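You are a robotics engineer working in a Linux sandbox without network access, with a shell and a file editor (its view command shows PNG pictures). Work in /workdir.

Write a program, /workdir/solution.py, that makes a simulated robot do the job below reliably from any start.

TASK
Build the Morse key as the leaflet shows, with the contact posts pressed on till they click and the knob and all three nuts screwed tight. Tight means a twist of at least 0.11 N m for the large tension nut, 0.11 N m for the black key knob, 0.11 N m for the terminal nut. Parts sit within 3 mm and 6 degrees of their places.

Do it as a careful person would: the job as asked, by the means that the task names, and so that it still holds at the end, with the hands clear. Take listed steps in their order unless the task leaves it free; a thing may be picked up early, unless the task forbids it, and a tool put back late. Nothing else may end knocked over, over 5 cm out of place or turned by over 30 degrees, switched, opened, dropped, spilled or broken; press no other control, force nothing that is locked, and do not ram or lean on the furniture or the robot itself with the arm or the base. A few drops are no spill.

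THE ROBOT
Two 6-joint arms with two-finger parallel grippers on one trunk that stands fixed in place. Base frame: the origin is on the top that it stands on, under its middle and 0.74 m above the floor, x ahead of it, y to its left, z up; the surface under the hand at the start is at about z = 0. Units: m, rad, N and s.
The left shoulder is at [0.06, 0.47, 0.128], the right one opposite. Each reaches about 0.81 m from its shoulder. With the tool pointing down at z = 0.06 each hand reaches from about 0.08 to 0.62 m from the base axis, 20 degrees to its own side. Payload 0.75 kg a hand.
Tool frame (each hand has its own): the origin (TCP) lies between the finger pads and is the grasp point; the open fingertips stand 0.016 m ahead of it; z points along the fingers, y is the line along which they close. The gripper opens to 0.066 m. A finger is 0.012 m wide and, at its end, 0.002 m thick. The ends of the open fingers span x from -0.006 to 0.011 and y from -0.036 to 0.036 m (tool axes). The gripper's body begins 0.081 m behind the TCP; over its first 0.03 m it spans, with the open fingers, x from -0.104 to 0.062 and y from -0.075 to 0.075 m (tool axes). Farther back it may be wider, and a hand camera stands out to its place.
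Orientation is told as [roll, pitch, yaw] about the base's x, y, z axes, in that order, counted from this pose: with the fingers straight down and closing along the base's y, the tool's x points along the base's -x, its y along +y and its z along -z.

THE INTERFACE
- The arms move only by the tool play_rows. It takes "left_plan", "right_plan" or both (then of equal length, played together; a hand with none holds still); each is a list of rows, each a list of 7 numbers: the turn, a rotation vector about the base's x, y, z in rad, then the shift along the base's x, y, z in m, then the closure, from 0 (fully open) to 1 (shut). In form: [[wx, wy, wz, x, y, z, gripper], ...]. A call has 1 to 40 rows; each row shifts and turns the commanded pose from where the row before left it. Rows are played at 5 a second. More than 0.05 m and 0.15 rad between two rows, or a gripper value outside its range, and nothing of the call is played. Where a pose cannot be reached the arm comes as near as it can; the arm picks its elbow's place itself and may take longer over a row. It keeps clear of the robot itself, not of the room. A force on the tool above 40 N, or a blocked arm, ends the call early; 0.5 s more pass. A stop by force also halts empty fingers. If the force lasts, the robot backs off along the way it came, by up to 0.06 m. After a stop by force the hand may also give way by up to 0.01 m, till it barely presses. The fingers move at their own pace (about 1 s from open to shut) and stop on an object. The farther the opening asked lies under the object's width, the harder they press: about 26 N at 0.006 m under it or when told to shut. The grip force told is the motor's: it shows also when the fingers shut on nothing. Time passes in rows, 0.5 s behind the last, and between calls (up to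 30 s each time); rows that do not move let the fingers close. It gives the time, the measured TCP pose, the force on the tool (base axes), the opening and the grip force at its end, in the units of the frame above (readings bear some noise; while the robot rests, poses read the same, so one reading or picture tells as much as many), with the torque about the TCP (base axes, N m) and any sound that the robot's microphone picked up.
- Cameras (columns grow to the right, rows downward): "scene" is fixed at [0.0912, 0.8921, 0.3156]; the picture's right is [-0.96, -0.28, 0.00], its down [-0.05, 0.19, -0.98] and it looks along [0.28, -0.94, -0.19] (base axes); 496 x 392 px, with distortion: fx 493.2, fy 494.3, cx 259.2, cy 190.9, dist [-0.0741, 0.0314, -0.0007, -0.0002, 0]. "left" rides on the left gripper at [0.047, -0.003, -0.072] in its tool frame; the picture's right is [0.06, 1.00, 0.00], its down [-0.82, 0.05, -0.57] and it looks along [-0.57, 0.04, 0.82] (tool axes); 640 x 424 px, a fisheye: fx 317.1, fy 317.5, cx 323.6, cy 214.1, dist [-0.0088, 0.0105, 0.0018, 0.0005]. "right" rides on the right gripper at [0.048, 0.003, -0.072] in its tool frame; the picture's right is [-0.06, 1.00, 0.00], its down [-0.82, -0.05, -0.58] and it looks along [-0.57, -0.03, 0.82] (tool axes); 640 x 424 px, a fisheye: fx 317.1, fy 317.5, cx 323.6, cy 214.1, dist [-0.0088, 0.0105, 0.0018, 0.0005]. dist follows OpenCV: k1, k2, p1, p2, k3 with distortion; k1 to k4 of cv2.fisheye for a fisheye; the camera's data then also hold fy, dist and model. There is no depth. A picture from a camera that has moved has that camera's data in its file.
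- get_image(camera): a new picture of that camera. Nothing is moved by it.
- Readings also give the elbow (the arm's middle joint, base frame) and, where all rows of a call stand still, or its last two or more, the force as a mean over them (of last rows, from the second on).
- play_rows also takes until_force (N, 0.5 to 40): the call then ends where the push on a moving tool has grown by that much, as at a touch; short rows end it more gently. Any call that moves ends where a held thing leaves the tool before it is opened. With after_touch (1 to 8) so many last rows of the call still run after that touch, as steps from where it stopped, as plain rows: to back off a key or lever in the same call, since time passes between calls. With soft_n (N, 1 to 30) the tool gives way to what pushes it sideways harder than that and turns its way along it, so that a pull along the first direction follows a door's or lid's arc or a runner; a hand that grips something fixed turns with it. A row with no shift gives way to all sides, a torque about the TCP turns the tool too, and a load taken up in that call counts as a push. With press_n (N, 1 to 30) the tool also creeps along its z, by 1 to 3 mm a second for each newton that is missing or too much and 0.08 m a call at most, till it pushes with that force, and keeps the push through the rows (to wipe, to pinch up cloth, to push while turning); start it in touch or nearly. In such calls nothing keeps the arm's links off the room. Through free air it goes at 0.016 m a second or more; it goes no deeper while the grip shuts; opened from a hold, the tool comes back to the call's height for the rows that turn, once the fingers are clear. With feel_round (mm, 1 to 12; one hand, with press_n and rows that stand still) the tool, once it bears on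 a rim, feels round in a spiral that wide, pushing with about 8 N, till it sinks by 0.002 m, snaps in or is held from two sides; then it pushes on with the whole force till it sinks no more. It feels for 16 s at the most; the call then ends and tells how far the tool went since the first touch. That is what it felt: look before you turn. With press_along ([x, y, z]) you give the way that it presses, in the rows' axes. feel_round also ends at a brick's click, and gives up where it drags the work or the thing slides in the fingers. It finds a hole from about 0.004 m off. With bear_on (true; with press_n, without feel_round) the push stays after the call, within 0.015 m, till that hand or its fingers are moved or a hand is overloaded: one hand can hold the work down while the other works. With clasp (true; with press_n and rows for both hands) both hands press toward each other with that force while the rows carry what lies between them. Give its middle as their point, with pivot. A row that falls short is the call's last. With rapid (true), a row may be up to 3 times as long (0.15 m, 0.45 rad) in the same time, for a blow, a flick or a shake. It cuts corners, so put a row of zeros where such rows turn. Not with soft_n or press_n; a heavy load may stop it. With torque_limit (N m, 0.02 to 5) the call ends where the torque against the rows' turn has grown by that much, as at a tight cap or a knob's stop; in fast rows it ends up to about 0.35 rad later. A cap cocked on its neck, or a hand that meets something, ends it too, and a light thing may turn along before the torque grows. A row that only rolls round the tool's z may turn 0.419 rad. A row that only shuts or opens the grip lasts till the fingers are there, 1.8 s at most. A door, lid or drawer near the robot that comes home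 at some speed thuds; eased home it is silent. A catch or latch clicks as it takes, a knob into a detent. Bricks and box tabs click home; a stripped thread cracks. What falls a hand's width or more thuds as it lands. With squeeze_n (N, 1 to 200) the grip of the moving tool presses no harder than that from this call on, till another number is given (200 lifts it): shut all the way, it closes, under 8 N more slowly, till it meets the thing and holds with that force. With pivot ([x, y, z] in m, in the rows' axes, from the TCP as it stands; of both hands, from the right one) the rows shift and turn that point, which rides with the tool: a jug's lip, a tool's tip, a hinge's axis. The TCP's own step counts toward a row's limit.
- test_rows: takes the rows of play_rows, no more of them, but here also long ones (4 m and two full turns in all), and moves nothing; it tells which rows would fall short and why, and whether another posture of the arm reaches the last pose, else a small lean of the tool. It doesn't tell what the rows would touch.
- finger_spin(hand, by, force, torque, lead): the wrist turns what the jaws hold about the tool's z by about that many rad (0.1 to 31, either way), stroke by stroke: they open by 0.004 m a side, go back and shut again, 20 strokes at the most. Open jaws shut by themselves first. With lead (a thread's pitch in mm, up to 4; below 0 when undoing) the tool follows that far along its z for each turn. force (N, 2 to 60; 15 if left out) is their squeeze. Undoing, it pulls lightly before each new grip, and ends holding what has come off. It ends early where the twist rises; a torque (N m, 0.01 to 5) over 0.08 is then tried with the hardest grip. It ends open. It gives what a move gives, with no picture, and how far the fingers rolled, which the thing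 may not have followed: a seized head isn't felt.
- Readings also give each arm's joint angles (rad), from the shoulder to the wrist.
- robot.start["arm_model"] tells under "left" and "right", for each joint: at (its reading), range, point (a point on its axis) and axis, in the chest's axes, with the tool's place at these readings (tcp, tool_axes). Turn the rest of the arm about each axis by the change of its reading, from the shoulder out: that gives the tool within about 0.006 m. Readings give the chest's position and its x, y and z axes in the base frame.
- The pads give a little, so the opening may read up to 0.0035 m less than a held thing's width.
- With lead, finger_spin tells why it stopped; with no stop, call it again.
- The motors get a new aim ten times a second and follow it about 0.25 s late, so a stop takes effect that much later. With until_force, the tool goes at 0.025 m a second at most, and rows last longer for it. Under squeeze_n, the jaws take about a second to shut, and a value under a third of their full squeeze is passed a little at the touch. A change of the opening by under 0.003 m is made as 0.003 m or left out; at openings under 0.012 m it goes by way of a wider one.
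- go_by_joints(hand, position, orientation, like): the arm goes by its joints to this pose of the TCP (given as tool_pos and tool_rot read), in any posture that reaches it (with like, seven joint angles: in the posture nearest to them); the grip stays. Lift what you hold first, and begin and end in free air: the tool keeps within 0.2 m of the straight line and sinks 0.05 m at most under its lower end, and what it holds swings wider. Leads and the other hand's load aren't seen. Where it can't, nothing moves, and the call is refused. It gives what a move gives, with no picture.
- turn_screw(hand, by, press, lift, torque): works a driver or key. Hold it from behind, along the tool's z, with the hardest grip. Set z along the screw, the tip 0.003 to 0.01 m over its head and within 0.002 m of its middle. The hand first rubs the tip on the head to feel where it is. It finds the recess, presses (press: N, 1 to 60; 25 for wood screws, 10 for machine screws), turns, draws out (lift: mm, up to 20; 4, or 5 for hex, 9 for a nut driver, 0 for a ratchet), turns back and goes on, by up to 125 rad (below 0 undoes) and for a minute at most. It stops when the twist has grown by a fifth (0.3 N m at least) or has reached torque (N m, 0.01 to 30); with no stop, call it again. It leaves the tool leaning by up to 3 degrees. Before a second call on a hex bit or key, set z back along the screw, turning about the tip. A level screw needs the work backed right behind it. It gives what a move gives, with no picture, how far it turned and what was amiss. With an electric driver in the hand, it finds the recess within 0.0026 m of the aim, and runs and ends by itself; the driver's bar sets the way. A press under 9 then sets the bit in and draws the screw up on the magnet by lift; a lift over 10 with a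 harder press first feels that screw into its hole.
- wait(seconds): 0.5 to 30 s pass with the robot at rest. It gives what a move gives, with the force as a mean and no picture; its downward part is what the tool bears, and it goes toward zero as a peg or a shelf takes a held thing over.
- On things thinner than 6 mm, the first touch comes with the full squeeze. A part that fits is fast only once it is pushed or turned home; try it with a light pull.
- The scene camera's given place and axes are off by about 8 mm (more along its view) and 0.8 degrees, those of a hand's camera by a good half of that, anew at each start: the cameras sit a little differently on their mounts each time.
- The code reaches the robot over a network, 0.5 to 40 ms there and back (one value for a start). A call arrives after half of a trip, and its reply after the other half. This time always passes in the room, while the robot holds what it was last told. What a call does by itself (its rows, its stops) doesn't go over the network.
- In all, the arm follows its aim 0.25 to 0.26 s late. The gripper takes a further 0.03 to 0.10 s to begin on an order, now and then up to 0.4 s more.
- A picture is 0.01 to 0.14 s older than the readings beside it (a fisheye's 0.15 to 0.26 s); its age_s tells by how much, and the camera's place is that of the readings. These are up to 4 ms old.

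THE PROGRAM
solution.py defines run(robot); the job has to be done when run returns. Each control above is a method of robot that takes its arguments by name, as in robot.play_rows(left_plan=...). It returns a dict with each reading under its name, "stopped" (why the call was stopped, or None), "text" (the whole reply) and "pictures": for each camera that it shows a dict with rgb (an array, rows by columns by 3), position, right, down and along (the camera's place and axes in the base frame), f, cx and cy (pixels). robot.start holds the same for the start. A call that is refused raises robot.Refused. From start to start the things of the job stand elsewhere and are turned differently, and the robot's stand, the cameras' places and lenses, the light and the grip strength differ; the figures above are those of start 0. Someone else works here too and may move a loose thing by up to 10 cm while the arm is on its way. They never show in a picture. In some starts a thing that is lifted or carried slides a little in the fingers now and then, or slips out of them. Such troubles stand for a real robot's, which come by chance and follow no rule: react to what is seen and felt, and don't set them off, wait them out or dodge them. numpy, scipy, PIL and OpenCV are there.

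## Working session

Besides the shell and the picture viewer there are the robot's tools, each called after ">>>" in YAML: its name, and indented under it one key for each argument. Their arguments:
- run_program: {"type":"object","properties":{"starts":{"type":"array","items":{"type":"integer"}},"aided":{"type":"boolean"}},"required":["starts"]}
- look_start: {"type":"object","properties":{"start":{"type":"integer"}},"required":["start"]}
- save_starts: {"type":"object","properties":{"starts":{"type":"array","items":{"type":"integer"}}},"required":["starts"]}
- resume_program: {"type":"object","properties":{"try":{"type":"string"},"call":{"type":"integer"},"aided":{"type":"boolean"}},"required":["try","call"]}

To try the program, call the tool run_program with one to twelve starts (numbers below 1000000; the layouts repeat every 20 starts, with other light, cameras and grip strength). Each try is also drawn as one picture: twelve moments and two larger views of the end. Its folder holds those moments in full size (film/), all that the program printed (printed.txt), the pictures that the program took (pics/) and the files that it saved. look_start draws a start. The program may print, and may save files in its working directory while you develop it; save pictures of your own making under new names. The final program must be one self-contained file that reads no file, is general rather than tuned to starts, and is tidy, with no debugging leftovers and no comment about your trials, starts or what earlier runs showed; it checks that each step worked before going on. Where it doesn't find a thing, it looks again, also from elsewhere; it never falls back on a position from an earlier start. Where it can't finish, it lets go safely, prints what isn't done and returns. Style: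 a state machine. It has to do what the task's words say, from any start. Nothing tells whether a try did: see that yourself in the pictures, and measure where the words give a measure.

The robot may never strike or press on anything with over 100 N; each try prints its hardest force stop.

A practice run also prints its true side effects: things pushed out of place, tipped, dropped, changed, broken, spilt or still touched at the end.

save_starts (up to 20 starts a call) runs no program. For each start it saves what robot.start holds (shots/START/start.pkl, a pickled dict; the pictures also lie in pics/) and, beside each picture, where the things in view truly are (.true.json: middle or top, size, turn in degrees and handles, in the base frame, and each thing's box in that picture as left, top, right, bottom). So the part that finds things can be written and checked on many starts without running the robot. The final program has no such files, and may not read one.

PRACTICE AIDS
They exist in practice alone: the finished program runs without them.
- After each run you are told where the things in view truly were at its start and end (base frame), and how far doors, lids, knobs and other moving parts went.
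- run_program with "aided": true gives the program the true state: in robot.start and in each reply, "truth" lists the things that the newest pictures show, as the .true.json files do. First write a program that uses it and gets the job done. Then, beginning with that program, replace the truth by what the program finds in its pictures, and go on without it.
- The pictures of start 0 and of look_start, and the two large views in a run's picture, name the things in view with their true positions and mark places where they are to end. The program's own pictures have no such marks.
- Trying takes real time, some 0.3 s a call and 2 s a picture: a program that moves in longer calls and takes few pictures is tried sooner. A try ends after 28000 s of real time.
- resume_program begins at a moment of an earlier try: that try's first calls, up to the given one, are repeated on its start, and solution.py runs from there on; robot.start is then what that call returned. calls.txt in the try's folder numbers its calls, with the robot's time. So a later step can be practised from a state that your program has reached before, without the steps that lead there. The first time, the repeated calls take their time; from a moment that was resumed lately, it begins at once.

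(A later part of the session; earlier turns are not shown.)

>>> run_program:
  starts: [0,4,8,12,14,18,5,6,10,11,13,19]
  aided: true

```text
start 0: the program ran to its end; ended at 926 s after 777 calls; force stops 0; side effects: none; picture: runs/021_start0/film.png
truly, at the start (base frame, m): brass bearing cradle middle [0.495, 0.172, 0.027], turned -175.0 degrees; coil spring middle [0.444, 0.303, 0.02], turned -106.0 degrees; brass key lever middle [0.475, -0.275, 0.021], turned -14.0 degrees; white bush middle [0.288, 0.225, 0.014], turned -96.0 degrees; brown finger plate middle [0.43, -0.21, 0.02], turned -90.0 degrees; green collar middle [0.325, 0.31, 0.015], turned 23.0 degrees; red collar middle [0.254, -0.087, 0.015], turned -18.0 degrees; contact post middle [0.407, 0.203, 0.017], turned -119.0 degrees; contact post middle [0.533, -0.01, 0.007], turned -57.0 degrees; large tension nut middle [0.342, 0.116, 0.017], turned -87.0 degrees; black key knob middle [0.346, -0.111, 0.024], turned 8.0 degrees; terminal nut middle [0.254, 0.148, 0.017], turned 58.0 degrees; terminal nut middle [0.286, 0.304, 0.017], turned 135.0 degrees; morse key base middle [0.37, 0.03, 0.043], turned -90.0 degrees; beige job board middle [0.37, 0.03, 0.012], turned -90.0 degrees; duster middle [0.352, 0.501, 0.018], its own corners [[0.282, 0.476, 0.001], [0.23, 0.528, 0.007], [0.5, 0.507, 0.001], [0.378, 0.386, 0.001]], 28% lying open
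truly, at the end (base frame, m): brass bearing cradle middle [0.383, 0.03, 0.045], turned -89.0 degrees; coil spring middle [0.355, 0.03, 0.038], turned -127.0 degrees; brass key lever middle [0.361, 0.029, 0.06], turned -90.0 degrees; white bush middle [0.356, 0.029, 0.062], turned -68.0 degrees; brown finger plate middle [0.299, 0.029, 0.059], turned 87.0 degrees; green collar middle [0.325, 0.311, 0.015], turned 23.0 degrees; red collar middle [0.254, -0.086, 0.015], turned -18.0 degrees; contact post middle [0.407, 0.204, 0.017], turned -119.0 degrees; contact post middle [0.533, -0.01, 0.007], turned -57.0 degrees; large tension nut middle [0.355, 0.029, 0.072], turned 114.0 degrees; black key knob middle [0.298, 0.029, 0.075], turned -20.0 degrees; terminal nut middle [0.254, 0.149, 0.017], turned 58.0 degrees; terminal nut middle [0.286, 0.305, 0.017], turned 135.0 degrees; morse key base middle [0.369, 0.03, 0.043], turned -89.0 degrees; beige job board middle [0.37, 0.031, 0.012], turned -90.0 degrees; duster middle [0.352, 0.501, 0.018], its own corners [[0.282, 0.476, 0.001], [0.23, 0.528, 0.007], [0.5, 0.507, 0.001], [0.378, 0.386, 0.001]], 28% lying open
halt done 6 GIVE_UP sim 926 real 1924 cpu 46 mem 207

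start 4: the program ran to its end; ended at 883 s after 569 calls; force stops 0; side effects: key plate on the floor; picture: runs/021_start4/film.png
truly, at the start (base frame, m): brass bearing cradle middle [0.455, 0.136, 0.027], turned -73.0 degrees; coil spring middle [0.297, 0.201, 0.02], turned -179.0 degrees; brass key lever middle [0.468, -0.303, 0.025], turned 163.0 degrees; white bush middle [0.334, 0.175, 0.014], turned -54.0 degrees; brown finger plate middle [0.43, -0.31, 0.02], turned -90.0 degrees; green collar middle [0.373, 0.203, 0.015], turned -178.0 degrees; red collar middle [0.302, -0.275, 0.015], turned 127.0 degrees; contact post middle [0.483, -0.032, 0.017], turned 148.0 degrees; contact post middle [0.485, -0.201, 0.017], turned 66.0 degrees; large tension nut middle [0.24, 0.049, 0.017], turned -166.0 degrees; black key knob middle [0.363, -0.211, 0.024], turned -165.0 degrees; terminal nut middle [0.249, -0.099, 0.017], turned 55.0 degrees; terminal nut middle [0.198, -0.032, 0.007], turned 124.0 degrees; morse key base middle [0.37, -0.07, 0.043], turned -90.0 degrees; beige job board middle [0.37, -0.07, 0.012], turned -90.0 degrees; morse key leaflet middle [0.642, -0.087, 0.133], turned -90.0 degrees
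truly, at the end (base frame, m): brass bearing cradle middle [0.384, -0.07, 0.045], turned 90.0 degrees; coil spring middle [0.356, -0.07, 0.038], turned 105.0 degrees; brass key lever middle [0.361, -0.069, 0.066], turned -93.0 degrees; white bush middle [0.334, 0.175, 0.014], turned -54.0 degrees; green collar middle [0.373, 0.203, 0.015], turned -178.0 degrees; red collar middle [0.302, -0.275, 0.015], turned 127.0 degrees; contact post middle [0.483, -0.032, 0.017], turned 148.0 degrees; contact post middle [0.485, -0.201, 0.017], turned 66.0 degrees; large tension nut middle [0.24, 0.049, 0.017], turned -167.0 degrees; black key knob middle [0.363, -0.211, 0.024], turned -166.0 degrees; terminal nut middle [0.249, -0.099, 0.017], turned 55.0 degrees; terminal nut middle [0.198, -0.032, 0.007], turned 124.0 degrees; duster middle [0.352, 0.401, 0.018], its own corners [[0.282, 0.376, 0.001], [0.23, 0.428, 0.007], [0.5, 0.406, 0.001], [0.378, 0.286, 0.001]], 28% lying open; morse key base middle [0.37, -0.07, 0.043], turned -90.0 degrees; beige job board middle [0.37, -0.07, 0.012], turned -90.0 degrees
Not done: brown finger plate, white bush, large tension nut, black key knob, contact post, contact post, red collar, green collar, terminal nut, terminal nut (the brown finger plate was not found).
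end done 3 END sim 883 real 1472 cpu 112 mem 207

start 8: the program ran to its end; ended at 978 s after 756 calls; force stops 1, the hardest at 58 N; side effects: none; picture: runs/021_start8/film.png
truly, at the start (base frame, m): brass bearing cradle middle [0.421, 0.159, 0.027], turned -20.0 degrees; coil spring middle [0.195, 0.275, 0.02], turned 150.0 degrees; brass key lever middle [0.312, -0.145, 0.03], turned -90.0 degrees; white bush middle [0.272, 0.258, 0.014], turned -26.0 degrees; brown finger plate middle [0.38, -0.21, 0.02], turned -90.0 degrees; green collar middle [0.392, 0.34, 0.005], turned 176.0 degrees; red collar middle [0.226, -0.212, 0.015], turned -76.0 degrees; contact post middle [0.478, 0.106, 0.007], turned 3.0 degrees; contact post middle [0.415, -0.142, 0.017], turned -42.0 degrees; large tension nut middle [0.165, 0.084, 0.01], turned -81.0 degrees; black key knob middle [0.286, -0.241, 0.024], turned 75.0 degrees; terminal nut middle [0.323, 0.142, 0.017], turned -30.0 degrees; terminal nut middle [0.276, -0.097, 0.017], turned 144.0 degrees; morse key base middle [0.32, 0.03, 0.043], turned -90.0 degrees; beige job board middle [0.32, 0.03, 0.012], turned -90.0 degrees; morse key leaflet middle [0.587, -0.006, 0.133], turned -89.0 degrees
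truly, at the end (base frame, m): brass bearing cradle middle [0.332, 0.028, 0.045], turned 92.0 degrees; coil spring middle [0.303, 0.027, 0.038], turned 145.0 degrees; brass key lever middle [0.31, 0.027, 0.06], turned -89.0 degrees; white bush middle [0.304, 0.025, 0.062], turned 2.0 degrees; brown finger plate middle [0.248, 0.027, 0.059], turned -78.0 degrees; red collar middle [0.226, -0.211, 0.015], turned -76.0 degrees; contact post middle [0.478, 0.106, 0.007], turned 3.0 degrees; large tension nut middle [0.304, 0.026, 0.072], turned 92.0 degrees; black key knob middle [0.247, 0.026, 0.076], turned 89.0 degrees; terminal nut middle [0.323, 0.143, 0.017], turned -30.0 degrees; terminal nut middle [0.276, -0.096, 0.017], turned 144.0 degrees; morse key base middle [0.318, 0.027, 0.043], turned -87.0 degrees; beige job board middle [0.32, 0.031, 0.012], turned -90.0 degrees; duster middle [0.302, 0.501, 0.018], its own corners [[0.232, 0.476, 0.001], [0.18, 0.528, 0.007], [0.45, 0.507, 0.001], [0.328, 0.386, 0.001]], 28% lying open; morse key leaflet middle [0.587, -0.006, 0.133], turned -89.0 degrees
halt done 6 SCREW sim 978 real 1929 cpu 55 mem 206

start 12: the program ran to its end; ended at 936 s after 769 calls; force stops 0; side effects: none; picture: runs/021_start12/film.png
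truly, at the start (base frame, m): brass bearing cradle middle [0.494, 0.026, 0.027], turned -177.0 degrees; coil spring middle [0.335, 0.413, 0.006], turned -6.0 degrees; brass key lever middle [0.362, -0.095, 0.03], turned -90.0 degrees; white bush middle [0.321, 0.286, 0.014], turned 126.0 degrees; brown finger plate middle [0.43, -0.16, 0.02], turned -90.0 degrees; green collar middle [0.422, 0.392, 0.007], turned 139.0 degrees; red collar middle [0.271, -0.064, 0.015], turned -4.0 degrees; contact post middle [0.407, 0.192, 0.017], turned 0.0 degrees; contact post middle [0.446, 0.155, 0.017], turned -43.0 degrees; large tension nut middle [0.502, -0.166, 0.017], turned -90.0 degrees; black key knob middle [0.534, -0.237, 0.014], turned 7.0 degrees; terminal nut middle [0.286, 0.276, 0.017], turned -160.0 degrees; terminal nut middle [0.232, 0.269, 0.017], turned 165.0 degrees; morse key base middle [0.37, 0.08, 0.043], turned -90.0 degrees; beige job board middle [0.37, 0.08, 0.012], turned -90.0 degrees; morse key leaflet middle [0.635, 0.08, 0.133], turned -90.0 degrees
truly, at the end (base frame, m): brass bearing cradle middle [0.382, 0.082, 0.045], turned -92.0 degrees; coil spring middle [0.353, 0.084, 0.038], turned 109.0 degrees; brass key lever middle [0.359, 0.082, 0.06], turned -92.0 degrees; white bush middle [0.354, 0.083, 0.062], turned 129.0 degrees; brown finger plate middle [0.297, 0.084, 0.059], turned -84.0 degrees; green collar middle [0.422, 0.392, 0.007], turned 139.0 degrees; red collar middle [0.271, -0.064, 0.015], turned -4.0 degrees; contact post middle [0.407, 0.192, 0.017], turned 0.0 degrees; contact post middle [0.446, 0.155, 0.017], turned -43.0 degrees; large tension nut middle [0.354, 0.083, 0.072], turned 92.0 degrees; black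 key knob middle [0.297, 0.084, 0.076], turned 80.0 degrees; terminal nut middle [0.286, 0.276, 0.017], turned -160.0 degrees; terminal nut middle [0.232, 0.269, 0.017], turned 165.0 degrees; morse key base middle [0.368, 0.083, 0.043], turned -92.0 degrees; beige job board middle [0.37, 0.08, 0.012], turned -90.0 degrees; morse key leaflet middle [0.635, 0.08, 0.133], turned -90.0 degrees
halt done 6 SCREW sim 936 real 1921 cpu 39 mem 207

start 14: the program ran to its end; ended at 780 s after 625 calls; force stops 0; side effects: none; picture: runs/021_start14/film.png
truly, at the start (base frame, m): brass bearing cradle middle [0.476, 0.12, 0.027], turned 89.0 degrees; coil spring middle [0.462, 0.222, 0.02], turned 37.0 degrees; brass key lever middle [0.443, -0.305, 0.022], turned 127.0 degrees; white bush middle [0.33, 0.112, 0.014], turned 167.0 degrees; brown finger plate middle [0.43, -0.26, 0.02], turned -90.0 degrees; green collar middle [0.292, 0.125, 0.015], turned -19.0 degrees; red collar middle [0.284, -0.149, 0.015], turned -2.0 degrees; contact post middle [0.447, -0.112, 0.017], turned -133.0 degrees; contact post middle [0.505, 0.036, 0.017], turned -90.0 degrees; large tension nut middle [0.222, -0.044, 0.01], turned -52.0 degrees; black key knob middle [0.382, -0.162, 0.024], turned -158.0 degrees; terminal nut middle [0.321, 0.258, 0.017], turned -14.0 degrees; terminal nut middle [0.262, 0.028, 0.017], turned -107.0 degrees; morse key base middle [0.37, -0.02, 0.043], turned -90.0 degrees; beige job board middle [0.37, -0.02, 0.012], turned -90.0 degrees; morse key leaflet middle [0.642, 0.005, 0.133], turned -91.0 degrees
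truly, at the end (base frame, m): brass bearing cradle middle [0.381, -0.022, 0.045], turned 92.0 degrees; coil spring middle [0.354, -0.023, 0.038], turned 101.0 degrees; brass key lever middle [0.359, -0.024, 0.06], turned -88.0 degrees; white bush middle [0.354, -0.024, 0.062], turned 148.0 degrees; brown finger plate middle [0.297, -0.026, 0.059], turned -165.0 degrees; green collar middle [0.292, 0.125, 0.015], turned -19.0 degrees; red collar middle [0.284, -0.149, 0.015], turned -2.0 degrees; contact post middle [0.505, 0.036, 0.017], turned -90.0 degrees; large tension nut middle [0.354, -0.024, 0.072], turned -80.0 degrees; black key knob middle [0.078, 0.01, 0.014], turned 156.0 degrees; terminal nut middle [0.321, 0.258, 0.017], turned -14.0 degrees; terminal nut middle [0.262, 0.028, 0.017], turned -107.0 degrees; morse key base middle [0.368, -0.023, 0.043], turned -88.0 degrees
Not done: black key knob, contact post, contact post, red collar, green collar, terminal nut, terminal nut (the black key knob could not be gripped for screwing).
end done 6 END sim 780 real 1577 cpu 37 mem 207

start 18: the program ran to its end; ended at 176 s after 99 calls; force stops 0; side effects: none; picture: runs/021_start18/film.png
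truly, at the start (base frame, m): brass bearing cradle middle [0.356, -0.213, 0.027], turned 9.0 degrees; coil spring middle [0.16, -0.012, 0.006], turned 90.0 degrees; brass key lever middle [0.275, -0.264, 0.026], turned 88.0 degrees; white bush middle [0.365, 0.124, 0.014], turned -126.0 degrees; brown finger plate middle [0.38, -0.36, 0.02], turned -90.0 degrees; green collar middle [0.318, 0.104, 0.015], turned 85.0 degrees; red collar middle [0.183, -0.182, 0.015], turned 14.0 degrees; contact post middle [0.45, 0.031, 0.017], turned 130.0 degrees; contact post middle [0.442, -0.021, 0.017], turned -153.0 degrees; large tension nut middle [0.395, -0.413, 0.017], turned 75.0 degrees; black key knob middle [0.312, -0.321, 0.024], turned -93.0 degrees; terminal nut middle [0.156, 0.107, 0.007], turned 11.0 degrees; terminal nut middle [0.187, -0.063, 0.017], turned -27.0 degrees; duster middle [0.302, 0.351, 0.018], its own corners [[0.232, 0.326, 0.001], [0.18, 0.378, 0.007], [0.45, 0.357, 0.001], [0.328, 0.236, 0.001]], 28% lying open; morse key base middle [0.32, -0.12, 0.043], turned -90.0 degrees; beige job board middle [0.32, -0.12, 0.012], turned -90.0 degrees
truly, at the end (base frame, m): brass bearing cradle middle [0.334, -0.12, 0.045], turned -90.0 degrees; coil spring middle [0.306, -0.119, 0.038], turned 61.0 degrees; brass key lever middle [0.275, -0.264, 0.026], turned 89.0 degrees; white bush middle [0.365, 0.124, 0.014], turned -126.0 degrees; brown finger plate middle [0.38, -0.36, 0.02], turned -90.0 degrees; green collar middle [0.318, 0.104, 0.015], turned 85.0 degrees; red collar middle [0.183, -0.182, 0.015], turned 14.0 degrees; contact post middle [0.45, 0.031, 0.017], turned 130.0 degrees; contact post middle [0.442, -0.021, 0.017], turned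 -153.0 degrees; large tension nut middle [0.395, -0.413, 0.017], turned 75.0 degrees; black key knob middle [0.312, -0.321, 0.024], turned -93.0 degrees; terminal nut middle [0.156, 0.107, 0.007], turned 11.0 degrees; terminal nut middle [0.187, -0.063, 0.017], turned -27.0 degrees; duster middle [0.302, 0.351, 0.018], its own corners [[0.232, 0.326, 0.001], [0.18, 0.378, 0.007], [0.45, 0.357, 0.001], [0.328, 0.236, 0.001]], 28% lying open; morse key base middle [0.32, -0.12, 0.043], turned -90.0 degrees; beige job board middle [0.32, -0.12, 0.012], turned -90.0 degrees
Not done: brass key lever, brown finger plate, white bush, large tension nut, black key knob, contact post, contact post, red collar, green collar, terminal nut, terminal nut (no way was found to bring the brass key lever to its place).
end done 2 END sim 176 real 351 cpu 27 mem 207

start 5: the program ran to its end; ended at 592 s after 507 calls; force stops 0; side effects: none; picture: runs/021_start5/film.png
truly, at the start (base frame, m): brass bearing cradle middle [0.379, 0.148, 0.027], turned 62.0 degrees; coil spring middle [0.303, 0.133, 0.02], turned -58.0 degrees; brass key lever middle [0.312, -0.245, 0.03], turned -90.0 degrees; white bush middle [0.277, 0.2, 0.014], turned -74.0 degrees; brown finger plate middle [0.38, -0.31, 0.02], turned -90.0 degrees; green collar middle [0.281, 0.066, 0.015], turned -95.0 degrees; red collar middle [0.157, -0.148, 0.005], turned 160.0 degrees; contact post middle [0.469, -0.191, 0.01], turned 12.0 degrees; contact post middle [0.491, -0.128, 0.007], turned -22.0 degrees; large tension nut middle [0.184, -0.059, 0.017], turned 28.0 degrees; black key knob middle [0.445, -0.315, 0.024], turned 16.0 degrees; terminal nut middle [0.233, 0.075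, 0.017], turned 87.0 degrees; terminal nut middle [0.216, -0.1, 0.017], turned -61.0 degrees; morse key base middle [0.32, -0.07, 0.043], turned -90.0 degrees; beige job board middle [0.32, -0.07, 0.012], turned -90.0 degrees; morse key leaflet middle [0.599, -0.072, 0.133], turned -90.0 degrees
truly, at the end (base frame, m): brass bearing cradle middle [0.379, 0.148, 0.027], turned 62.0 degrees; coil spring middle [0.303, 0.133, 0.02], turned -58.0 degrees; brass key lever middle [0.312, -0.245, 0.03], turned -90.0 degrees; white bush middle [0.277, 0.2, 0.014], turned -74.0 degrees; brown finger plate middle [0.38, -0.31, 0.02], turned -90.0 degrees; green collar middle [0.281, 0.066, 0.015], turned -95.0 degrees; red collar middle [0.377, -0.111, 0.035], turned -5.0 degrees; contact post middle [0.278, -0.071, 0.038], turned 158.0 degrees; contact post middle [0.37, -0.074, 0.038], turned 132.0 degrees; large tension nut middle [0.184, -0.059, 0.017], turned 28.0 degrees; black key knob middle [0.445, -0.315, 0.024], turned 16.0 degrees; terminal nut middle [0.377, -0.112, 0.046], turned 12.0 degrees; terminal nut middle [0.216, -0.1, 0.017], turned -61.0 degrees; morse key base middle [0.32, -0.072, 0.043], turned -92.0 degrees; beige job board middle [0.32, -0.07, 0.012], turned -90.0 degrees; duster middle [0.302, 0.401, 0.018], its own corners [[0.232, 0.376, 0.001], [0.18, 0.428, 0.007], [0.45, 0.407, 0.001], [0.328, 0.286, 0.001]], 28% lying open
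halt done 4 CHOOSE sim 592 real 1097 cpu 33 mem 207

start 6: the program ran to its end; ended at 624 s after 419 calls; force stops 1, the hardest at 47 N; side effects: none; picture: runs/021_start6/film.png
truly, at the start (base frame, m): brass bearing cradle middle [0.439, 0.149, 0.027], turned -132.0 degrees; coil spring middle [0.309, -0.221, 0.02], turned 128.0 degrees; brass key lever middle [0.424, -0.312, 0.022], turned -3.0 degrees; white bush middle [0.189, 0.127, 0.014], turned 92.0 degrees; brown finger plate middle [0.38, -0.31, 0.02], turned -90.0 degrees; green collar middle [0.225, 0.18, 0.015], turned -34.0 degrees; red collar middle [0.257, -0.369, 0.015], turned 140.0 degrees; contact post middle [0.47, -0.002, 0.007], turned -10.0 degrees; contact post middle [0.438, -0.049, 0.017], turned -146.0 degrees; large tension nut middle [0.295, -0.164, 0.017], turned -176.0 degrees; black key knob middle [0.297, -0.292, 0.024], turned -75.0 degrees; terminal nut middle [0.198, -0.039, 0.017], turned 2.0 degrees; terminal nut middle [0.16, 0.084, 0.008], turned 90.0 degrees; morse key base middle [0.32, -0.07, 0.043], turned -90.0 degrees; beige job board middle [0.32, -0.07, 0.012], turned -90.0 degrees; morse key leaflet middle [0.585, -0.07, 0.133], turned -90.0 degrees
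truly, at the end (base frame, m): brass bearing cradle middle [0.439, 0.149, 0.027], turned -132.0 degrees; coil spring middle [0.309, -0.221, 0.02], turned 128.0 degrees; brass key lever middle [0.424, -0.312, 0.022], turned -3.0 degrees; white bush middle [0.189, 0.127, 0.014], turned 92.0 degrees; brown finger plate middle [0.38, -0.31, 0.02], turned -90.0 degrees; green collar middle [0.225, 0.18, 0.015], turned -34.0 degrees; red collar middle [0.251, -0.377, 0.007], turned 177.0 degrees; contact post middle [0.279, -0.07, 0.038], turned -66.0 degrees; contact post middle [0.371, -0.07, 0.039], turned 163.0 degrees; large tension nut middle [0.295, -0.164, 0.017], turned -176.0 degrees; black key knob middle [0.297, -0.292, 0.024], turned -75.0 degrees; terminal nut middle [0.199, -0.039, 0.017], turned 2.0 degrees; terminal nut middle [0.16, 0.084, 0.008], turned 90.0 degrees; duster middle [0.302, 0.401, 0.018], its own corners [[0.232, 0.376, 0.001], [0.18, 0.428, 0.007], [0.45, 0.406, 0.001], [0.328, 0.286, 0.001]], 28% lying open; morse key base middle [0.321, -0.07, 0.043], turned -90.0 degrees; beige job board middle [0.32, -0.07, 0.012], turned -90.0 degrees
Not done: red collar, terminal nut, coil spring, brass bearing cradle, green collar, terminal nut, brass key lever, brown finger plate, white bush, large tension nut, black key knob (the red collar could not be gripped).
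end done 2 END sim 624 real 987 cpu 39 mem 207

start 10: the program ran to its end; ended at 632 s after 495 calls; force stops 2, the hardest at 40 N; side effects: none; picture: runs/021_start10/film.png
truly, at the start (base frame, m): brass bearing cradle middle [0.396, 0.216, 0.027], turned -90.0 degrees; coil spring middle [0.252, 0.148, 0.02], turned -53.0 degrees; brass key lever middle [0.469, -0.28, 0.02], turned 55.0 degrees; white bush middle [0.257, 0.084, 0.014], turned -96.0 degrees; brown finger plate middle [0.43, -0.21, 0.02], turned -90.0 degrees; green collar middle [0.356, 0.112, 0.015], turned -123.0 degrees; red collar middle [0.218, -0.039, 0.007], turned 90.0 degrees; contact post middle [0.473, -0.089, 0.017], turned 134.0 degrees; contact post middle [0.474, 0.041, 0.017], turned 58.0 degrees; large tension nut middle [0.35, -0.086, 0.017], turned -117.0 degrees; black key knob middle [0.359, -0.212, 0.024], turned 120.0 degrees; terminal nut middle [0.345, 0.186, 0.017], turned 108.0 degrees; terminal nut middle [0.305, 0.309, 0.017], turned 71.0 degrees; morse key base middle [0.37, 0.03, 0.043], turned -90.0 degrees; beige job board middle [0.37, 0.03, 0.012], turned -90.0 degrees; duster middle [0.352, 0.501, 0.018], its own corners [[0.282, 0.476, 0.001], [0.23, 0.528, 0.007], [0.5, 0.507, 0.001], [0.378, 0.386, 0.001]], 28% lying open
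truly, at the end (base frame, m): brass bearing cradle middle [0.396, 0.216, 0.027], turned -90.0 degrees; coil spring middle [0.252, 0.148, 0.02], turned -53.0 degrees; brass key lever middle [0.467, -0.285, 0.019], turned 58.0 degrees; white bush middle [0.257, 0.084, 0.014], turned -96.0 degrees; brown finger plate middle [0.43, -0.21, 0.02], turned -90.0 degrees; green collar middle [0.356, 0.112, 0.015], turned -123.0 degrees; contact post middle [0.422, 0.037, 0.038], turned 154.0 degrees; contact post middle [0.33, 0.032, 0.038], turned -154.0 degrees; large tension nut middle [0.35, -0.086, 0.017], turned -117.0 degrees; black key knob middle [0.359, -0.212, 0.024], turned 120.0 degrees; terminal nut middle [0.432, -0.001, 0.046], turned -95.0 degrees; terminal nut middle [0.305, 0.309, 0.017], turned 71.0 degrees; duster middle [0.352, 0.501, 0.018], its own corners [[0.282, 0.476, 0.001], [0.23, 0.528, 0.007], [0.5, 0.507, 0.001], [0.378, 0.386, 0.001]], 28% lying open; morse key base middle [0.372, 0.034, 0.043], turned -87.0 degrees; beige job board middle [0.37, 0.03, 0.012], turned -90.0 degrees
Not done: terminal nut, coil spring, brass bearing cradle, green collar, terminal nut, brass key lever, brown finger plate, white bush, large tension nut, black key knob (the terminal nut does not sit down on its seat).
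end done 3 END sim 632 real 1157 cpu 28 mem 207

start 11: the program ran to its end; ended at 674 s after 541 calls; force stops 0; side effects: none; picture: runs/021_start11/film.png
truly, at the start (base frame, m): brass bearing cradle middle [0.337, 0.07, 0.027], turned -156.0 degrees; coil spring middle [0.204, -0.037, 0.02], turned 127.0 degrees; brass key lever middle [0.415, -0.336, 0.022], turned 171.0 degrees; white bush middle [0.158, 0.048, 0.004], turned 135.0 degrees; brown finger plate middle [0.38, -0.31, 0.02], turned -90.0 degrees; green collar middle [0.169, 0.142, 0.007], turned -78.0 degrees; red collar middle [0.258, -0.289, 0.015], turned -177.0 degrees; contact post middle [0.418, 0.058, 0.017], turned 1.0 degrees; contact post middle [0.478, 0.129, 0.01], turned -4.0 degrees; large tension nut middle [0.23, 0.144, 0.017], turned 177.0 degrees; black key knob middle [0.307, -0.247, 0.024], turned -154.0 degrees; terminal nut middle [0.449, 0.208, 0.017], turned -85.0 degrees; terminal nut middle [0.383, 0.202, 0.017], turned 8.0 degrees; morse key base middle [0.32, -0.07, 0.043], turned -90.0 degrees; beige job board middle [0.32, -0.07, 0.012], turned -90.0 degrees; morse key leaflet middle [0.585, -0.07, 0.133], turned -90.0 degrees
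truly, at the end (base frame, m): brass bearing cradle middle [0.337, 0.07, 0.027], turned -156.0 degrees; coil spring middle [0.204, -0.037, 0.02], turned 127.0 degrees; brass key lever middle [0.415, -0.336, 0.022], turned 171.0 degrees; white bush middle [0.158, 0.048, 0.004], turned 135.0 degrees; brown finger plate middle [0.38, -0.31, 0.02], turned -90.0 degrees; green collar middle [0.169, 0.142, 0.007], turned -78.0 degrees; red collar middle [0.378, -0.108, 0.035], turned -169.0 degrees; contact post middle [0.278, -0.07, 0.038], turned 103.0 degrees; contact post middle [0.37, -0.07, 0.038], turned -18.0 degrees; large tension nut middle [0.23, 0.144, 0.017], turned 177.0 degrees; black key knob middle [0.307, -0.247, 0.024], turned -154.0 degrees; terminal nut middle [0.449, 0.208, 0.017], turned -85.0 degrees; terminal nut middle [0.378, -0.108, 0.046], turned -66.0 degrees; morse key base middle [0.32, -0.07, 0.043], turned -90.0 degrees; beige job board middle [0.32, -0.07, 0.012], turned -90.0 degrees; duster middle [0.302, 0.401, 0.018], its own corners [[0.232, 0.376, 0.001], [0.18, 0.428, 0.007], [0.45, 0.407, 0.001], [0.328, 0.286, 0.001]], 28% lying open
halt done 4 CHOOSE sim 674 real 1209 cpu 31 mem 207

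start 13: the program ran to its end; ended at 522 s after 387 calls; force stops 0; side effects: none; picture: runs/021_start13/film.png
truly, at the start (base frame, m): brass bearing cradle middle [0.372, 0.209, 0.027], turned -11.0 degrees; coil spring middle [0.293, -0.055, 0.02], turned -20.0 degrees; brass key lever middle [0.285, -0.104, 0.022], turned 87.0 degrees; white bush middle [0.315, 0.278, 0.014], turned 141.0 degrees; brown finger plate middle [0.38, -0.21, 0.02], turned -90.0 degrees; green collar middle [0.205, 0.194, 0.015], turned 173.0 degrees; red collar middle [0.17, -0.072, 0.005], turned 35.0 degrees; contact post middle [0.368, -0.045, 0.017], turned -56.0 degrees; contact post middle [0.472, 0.176, 0.01], turned -4.0 degrees; large tension nut middle [0.283, -0.23, 0.017], turned 85.0 degrees; black key knob middle [0.445, -0.231, 0.024], turned 156.0 degrees; terminal nut middle [0.191, 0.054, 0.017], turned 176.0 degrees; terminal nut middle [0.218, 0.095, 0.017], turned 69.0 degrees; morse key base middle [0.32, 0.03, 0.043], turned -90.0 degrees; beige job board middle [0.32, 0.03, 0.012], turned -90.0 degrees; morse key leaflet middle [0.592, 0.05, 0.133], turned -90.0 degrees
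truly, at the end (base frame, m): brass bearing cradle middle [0.372, 0.209, 0.027], turned -11.0 degrees; coil spring middle [0.293, -0.055, 0.02], turned -20.0 degrees; brass key lever middle [0.285, -0.104, 0.022], turned 87.0 degrees; white bush middle [0.315, 0.278, 0.014], turned 141.0 degrees; brown finger plate middle [0.38, -0.21, 0.02], turned -90.0 degrees; green collar middle [0.205, 0.194, 0.015], turned 173.0 degrees; red collar middle [0.378, -0.009, 0.035], turned 95.0 degrees; contact post middle [0.37, 0.029, 0.038], turned -85.0 degrees; contact post middle [0.278, 0.03, 0.038], turned -114.0 degrees; large tension nut middle [0.283, -0.23, 0.017], turned 85.0 degrees; black key knob middle [0.445, -0.231, 0.024], turned 156.0 degrees; terminal nut middle [0.191, 0.054, 0.017], turned 176.0 degrees; terminal nut middle [0.378, -0.009, 0.046], turned 20.0 degrees; morse key base middle [0.32, 0.03, 0.043], turned -91.0 degrees; beige job board middle [0.32, 0.03, 0.012], turned -90.0 degrees; duster middle [0.302, 0.501, 0.018], its own corners [[0.232, 0.476, 0.001], [0.18, 0.528, 0.007], [0.45, 0.507, 0.001], [0.328, 0.386, 0.001]], 28% lying open
halt done 4 CHOOSE sim 522 real 1008 cpu 38 mem 206

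start 19: the program ran to its end; ended at 624 s after 463 calls; force stops 0; side effects: none; picture: runs/021_start19/film.png
truly, at the start (base frame, m): brass bearing cradle middle [0.42, 0.206, 0.027], turned -108.0 degrees; coil spring middle [0.209, 0.074, 0.02], turned 115.0 degrees; brass key lever middle [0.286, -0.1, 0.022], turned -46.0 degrees; white bush middle [0.196, 0.244, 0.014], turned 82.0 degrees; brown finger plate middle [0.38, -0.21, 0.02], turned -90.0 degrees; green collar middle [0.233, 0.293, 0.015], turned -118.0 degrees; red collar middle [0.248, -0.284, 0.007], turned -19.0 degrees; contact post middle [0.381, -0.044, 0.017], turned 113.0 degrees; contact post middle [0.339, 0.114, 0.017], turned 177.0 degrees; large tension nut middle [0.212, -0.006, 0.017], turned 10.0 degrees; black key knob middle [0.435, -0.252, 0.024], turned 179.0 degrees; terminal nut middle [0.304, 0.168, 0.017], turned 148.0 degrees; terminal nut middle [0.319, 0.266, 0.017], turned 92.0 degrees; morse key base middle [0.32, 0.03, 0.043], turned -90.0 degrees; beige job board middle [0.32, 0.03, 0.012], turned -90.0 degrees; morse key leaflet middle [0.58, 0.032, 0.133], turned -88.0 degrees
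truly, at the end (base frame, m): brass bearing cradle middle [0.42, 0.206, 0.027], turned -108.0 degrees; coil spring middle [0.209, 0.074, 0.02], turned 115.0 degrees; brass key lever middle [0.286, -0.101, 0.022], turned -46.0 degrees; white bush middle [0.196, 0.244, 0.014], turned 82.0 degrees; brown finger plate middle [0.38, -0.21, 0.02], turned -90.0 degrees; green collar middle [0.233, 0.293, 0.015], turned -118.0 degrees; red collar middle [0.388, 0.007, 0.035], turned 140.0 degrees; contact post middle [0.376, 0.044, 0.038], turned 94.0 degrees; contact post middle [0.284, 0.033, 0.038], turned 78.0 degrees; large tension nut middle [0.212, -0.006, 0.017], turned 10.0 degrees; black key knob middle [0.435, -0.252, 0.024], turned 179.0 degrees; terminal nut middle [0.388, 0.007, 0.046], turned 140.0 degrees; terminal nut middle [0.319, 0.266, 0.017], turned 92.0 degrees; morse key base middle [0.326, 0.038, 0.043], turned -84.0 degrees; beige job board middle [0.32, 0.03, 0.012], turned -90.0 degrees; morse key leaflet middle [0.58, 0.032, 0.133], turned -88.0 degrees
halt done 4 CHOOSE sim 624 real 1216 cpu 46 mem 206
```

```bash
cd /workdir && wc -l src/*.py dev/*.py && ls runs | tail -30 && cat solution.py
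```

```text
   111 src/a_basics.py
   103 src/b_shapes.py
   160 src/c_vision.py
    66 src/d_arm.py
   114 src/e_kit.py
   294 src/f_hand.py
    60 src/g_scene.py
   226 src/h_parts.py
   111 src/i_room.py
   176 src/j_plan.py
   136 src/k_bench.py
   397 src/l_job.py
    34 dev/bundle.py
    30 dev/cal.py
    21 dev/calls.py
    62 dev/devlib.py
     7 dev/ed.py
    94 dev/exp.py
    93 dev/harness.py
    13 dev/kin0.py
    17 dev/kinfit.py
    30 dev/lib.py
    28 dev/mock.py
    11 dev/names.py
    41 dev/percept.py
    42 dev/plans.py
    19 dev/show.py
     4 dev/sn.py
    10 dev/view.py
    41 dev/views.py
  2551 total
016_start1
017_start1
018_start1
019_start0
019_start1
019_start10
019_start11
019_start12
019_start14
019_start18
019_start19
019_start4
019_start5
019_start6
019_start8
020_start1
020_start2
020_start3
021_start0
021_start10
021_start11
021_start12
021_start13
021_start14
021_start18
021_start19
021_start4
021_start5
021_start6
021_start8
import sys; sys.path.insert(0,'/workdir/dev')
from harness import *
def run(robot):
    if number() in (0,4,8,12,14,18): order=[2,3,8,9,10,11,12]; lib.FREE_MARGIN=26
    else: order=[0,1,4,6]
    main(robot,order,stop=len(order),minutes=32)
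```

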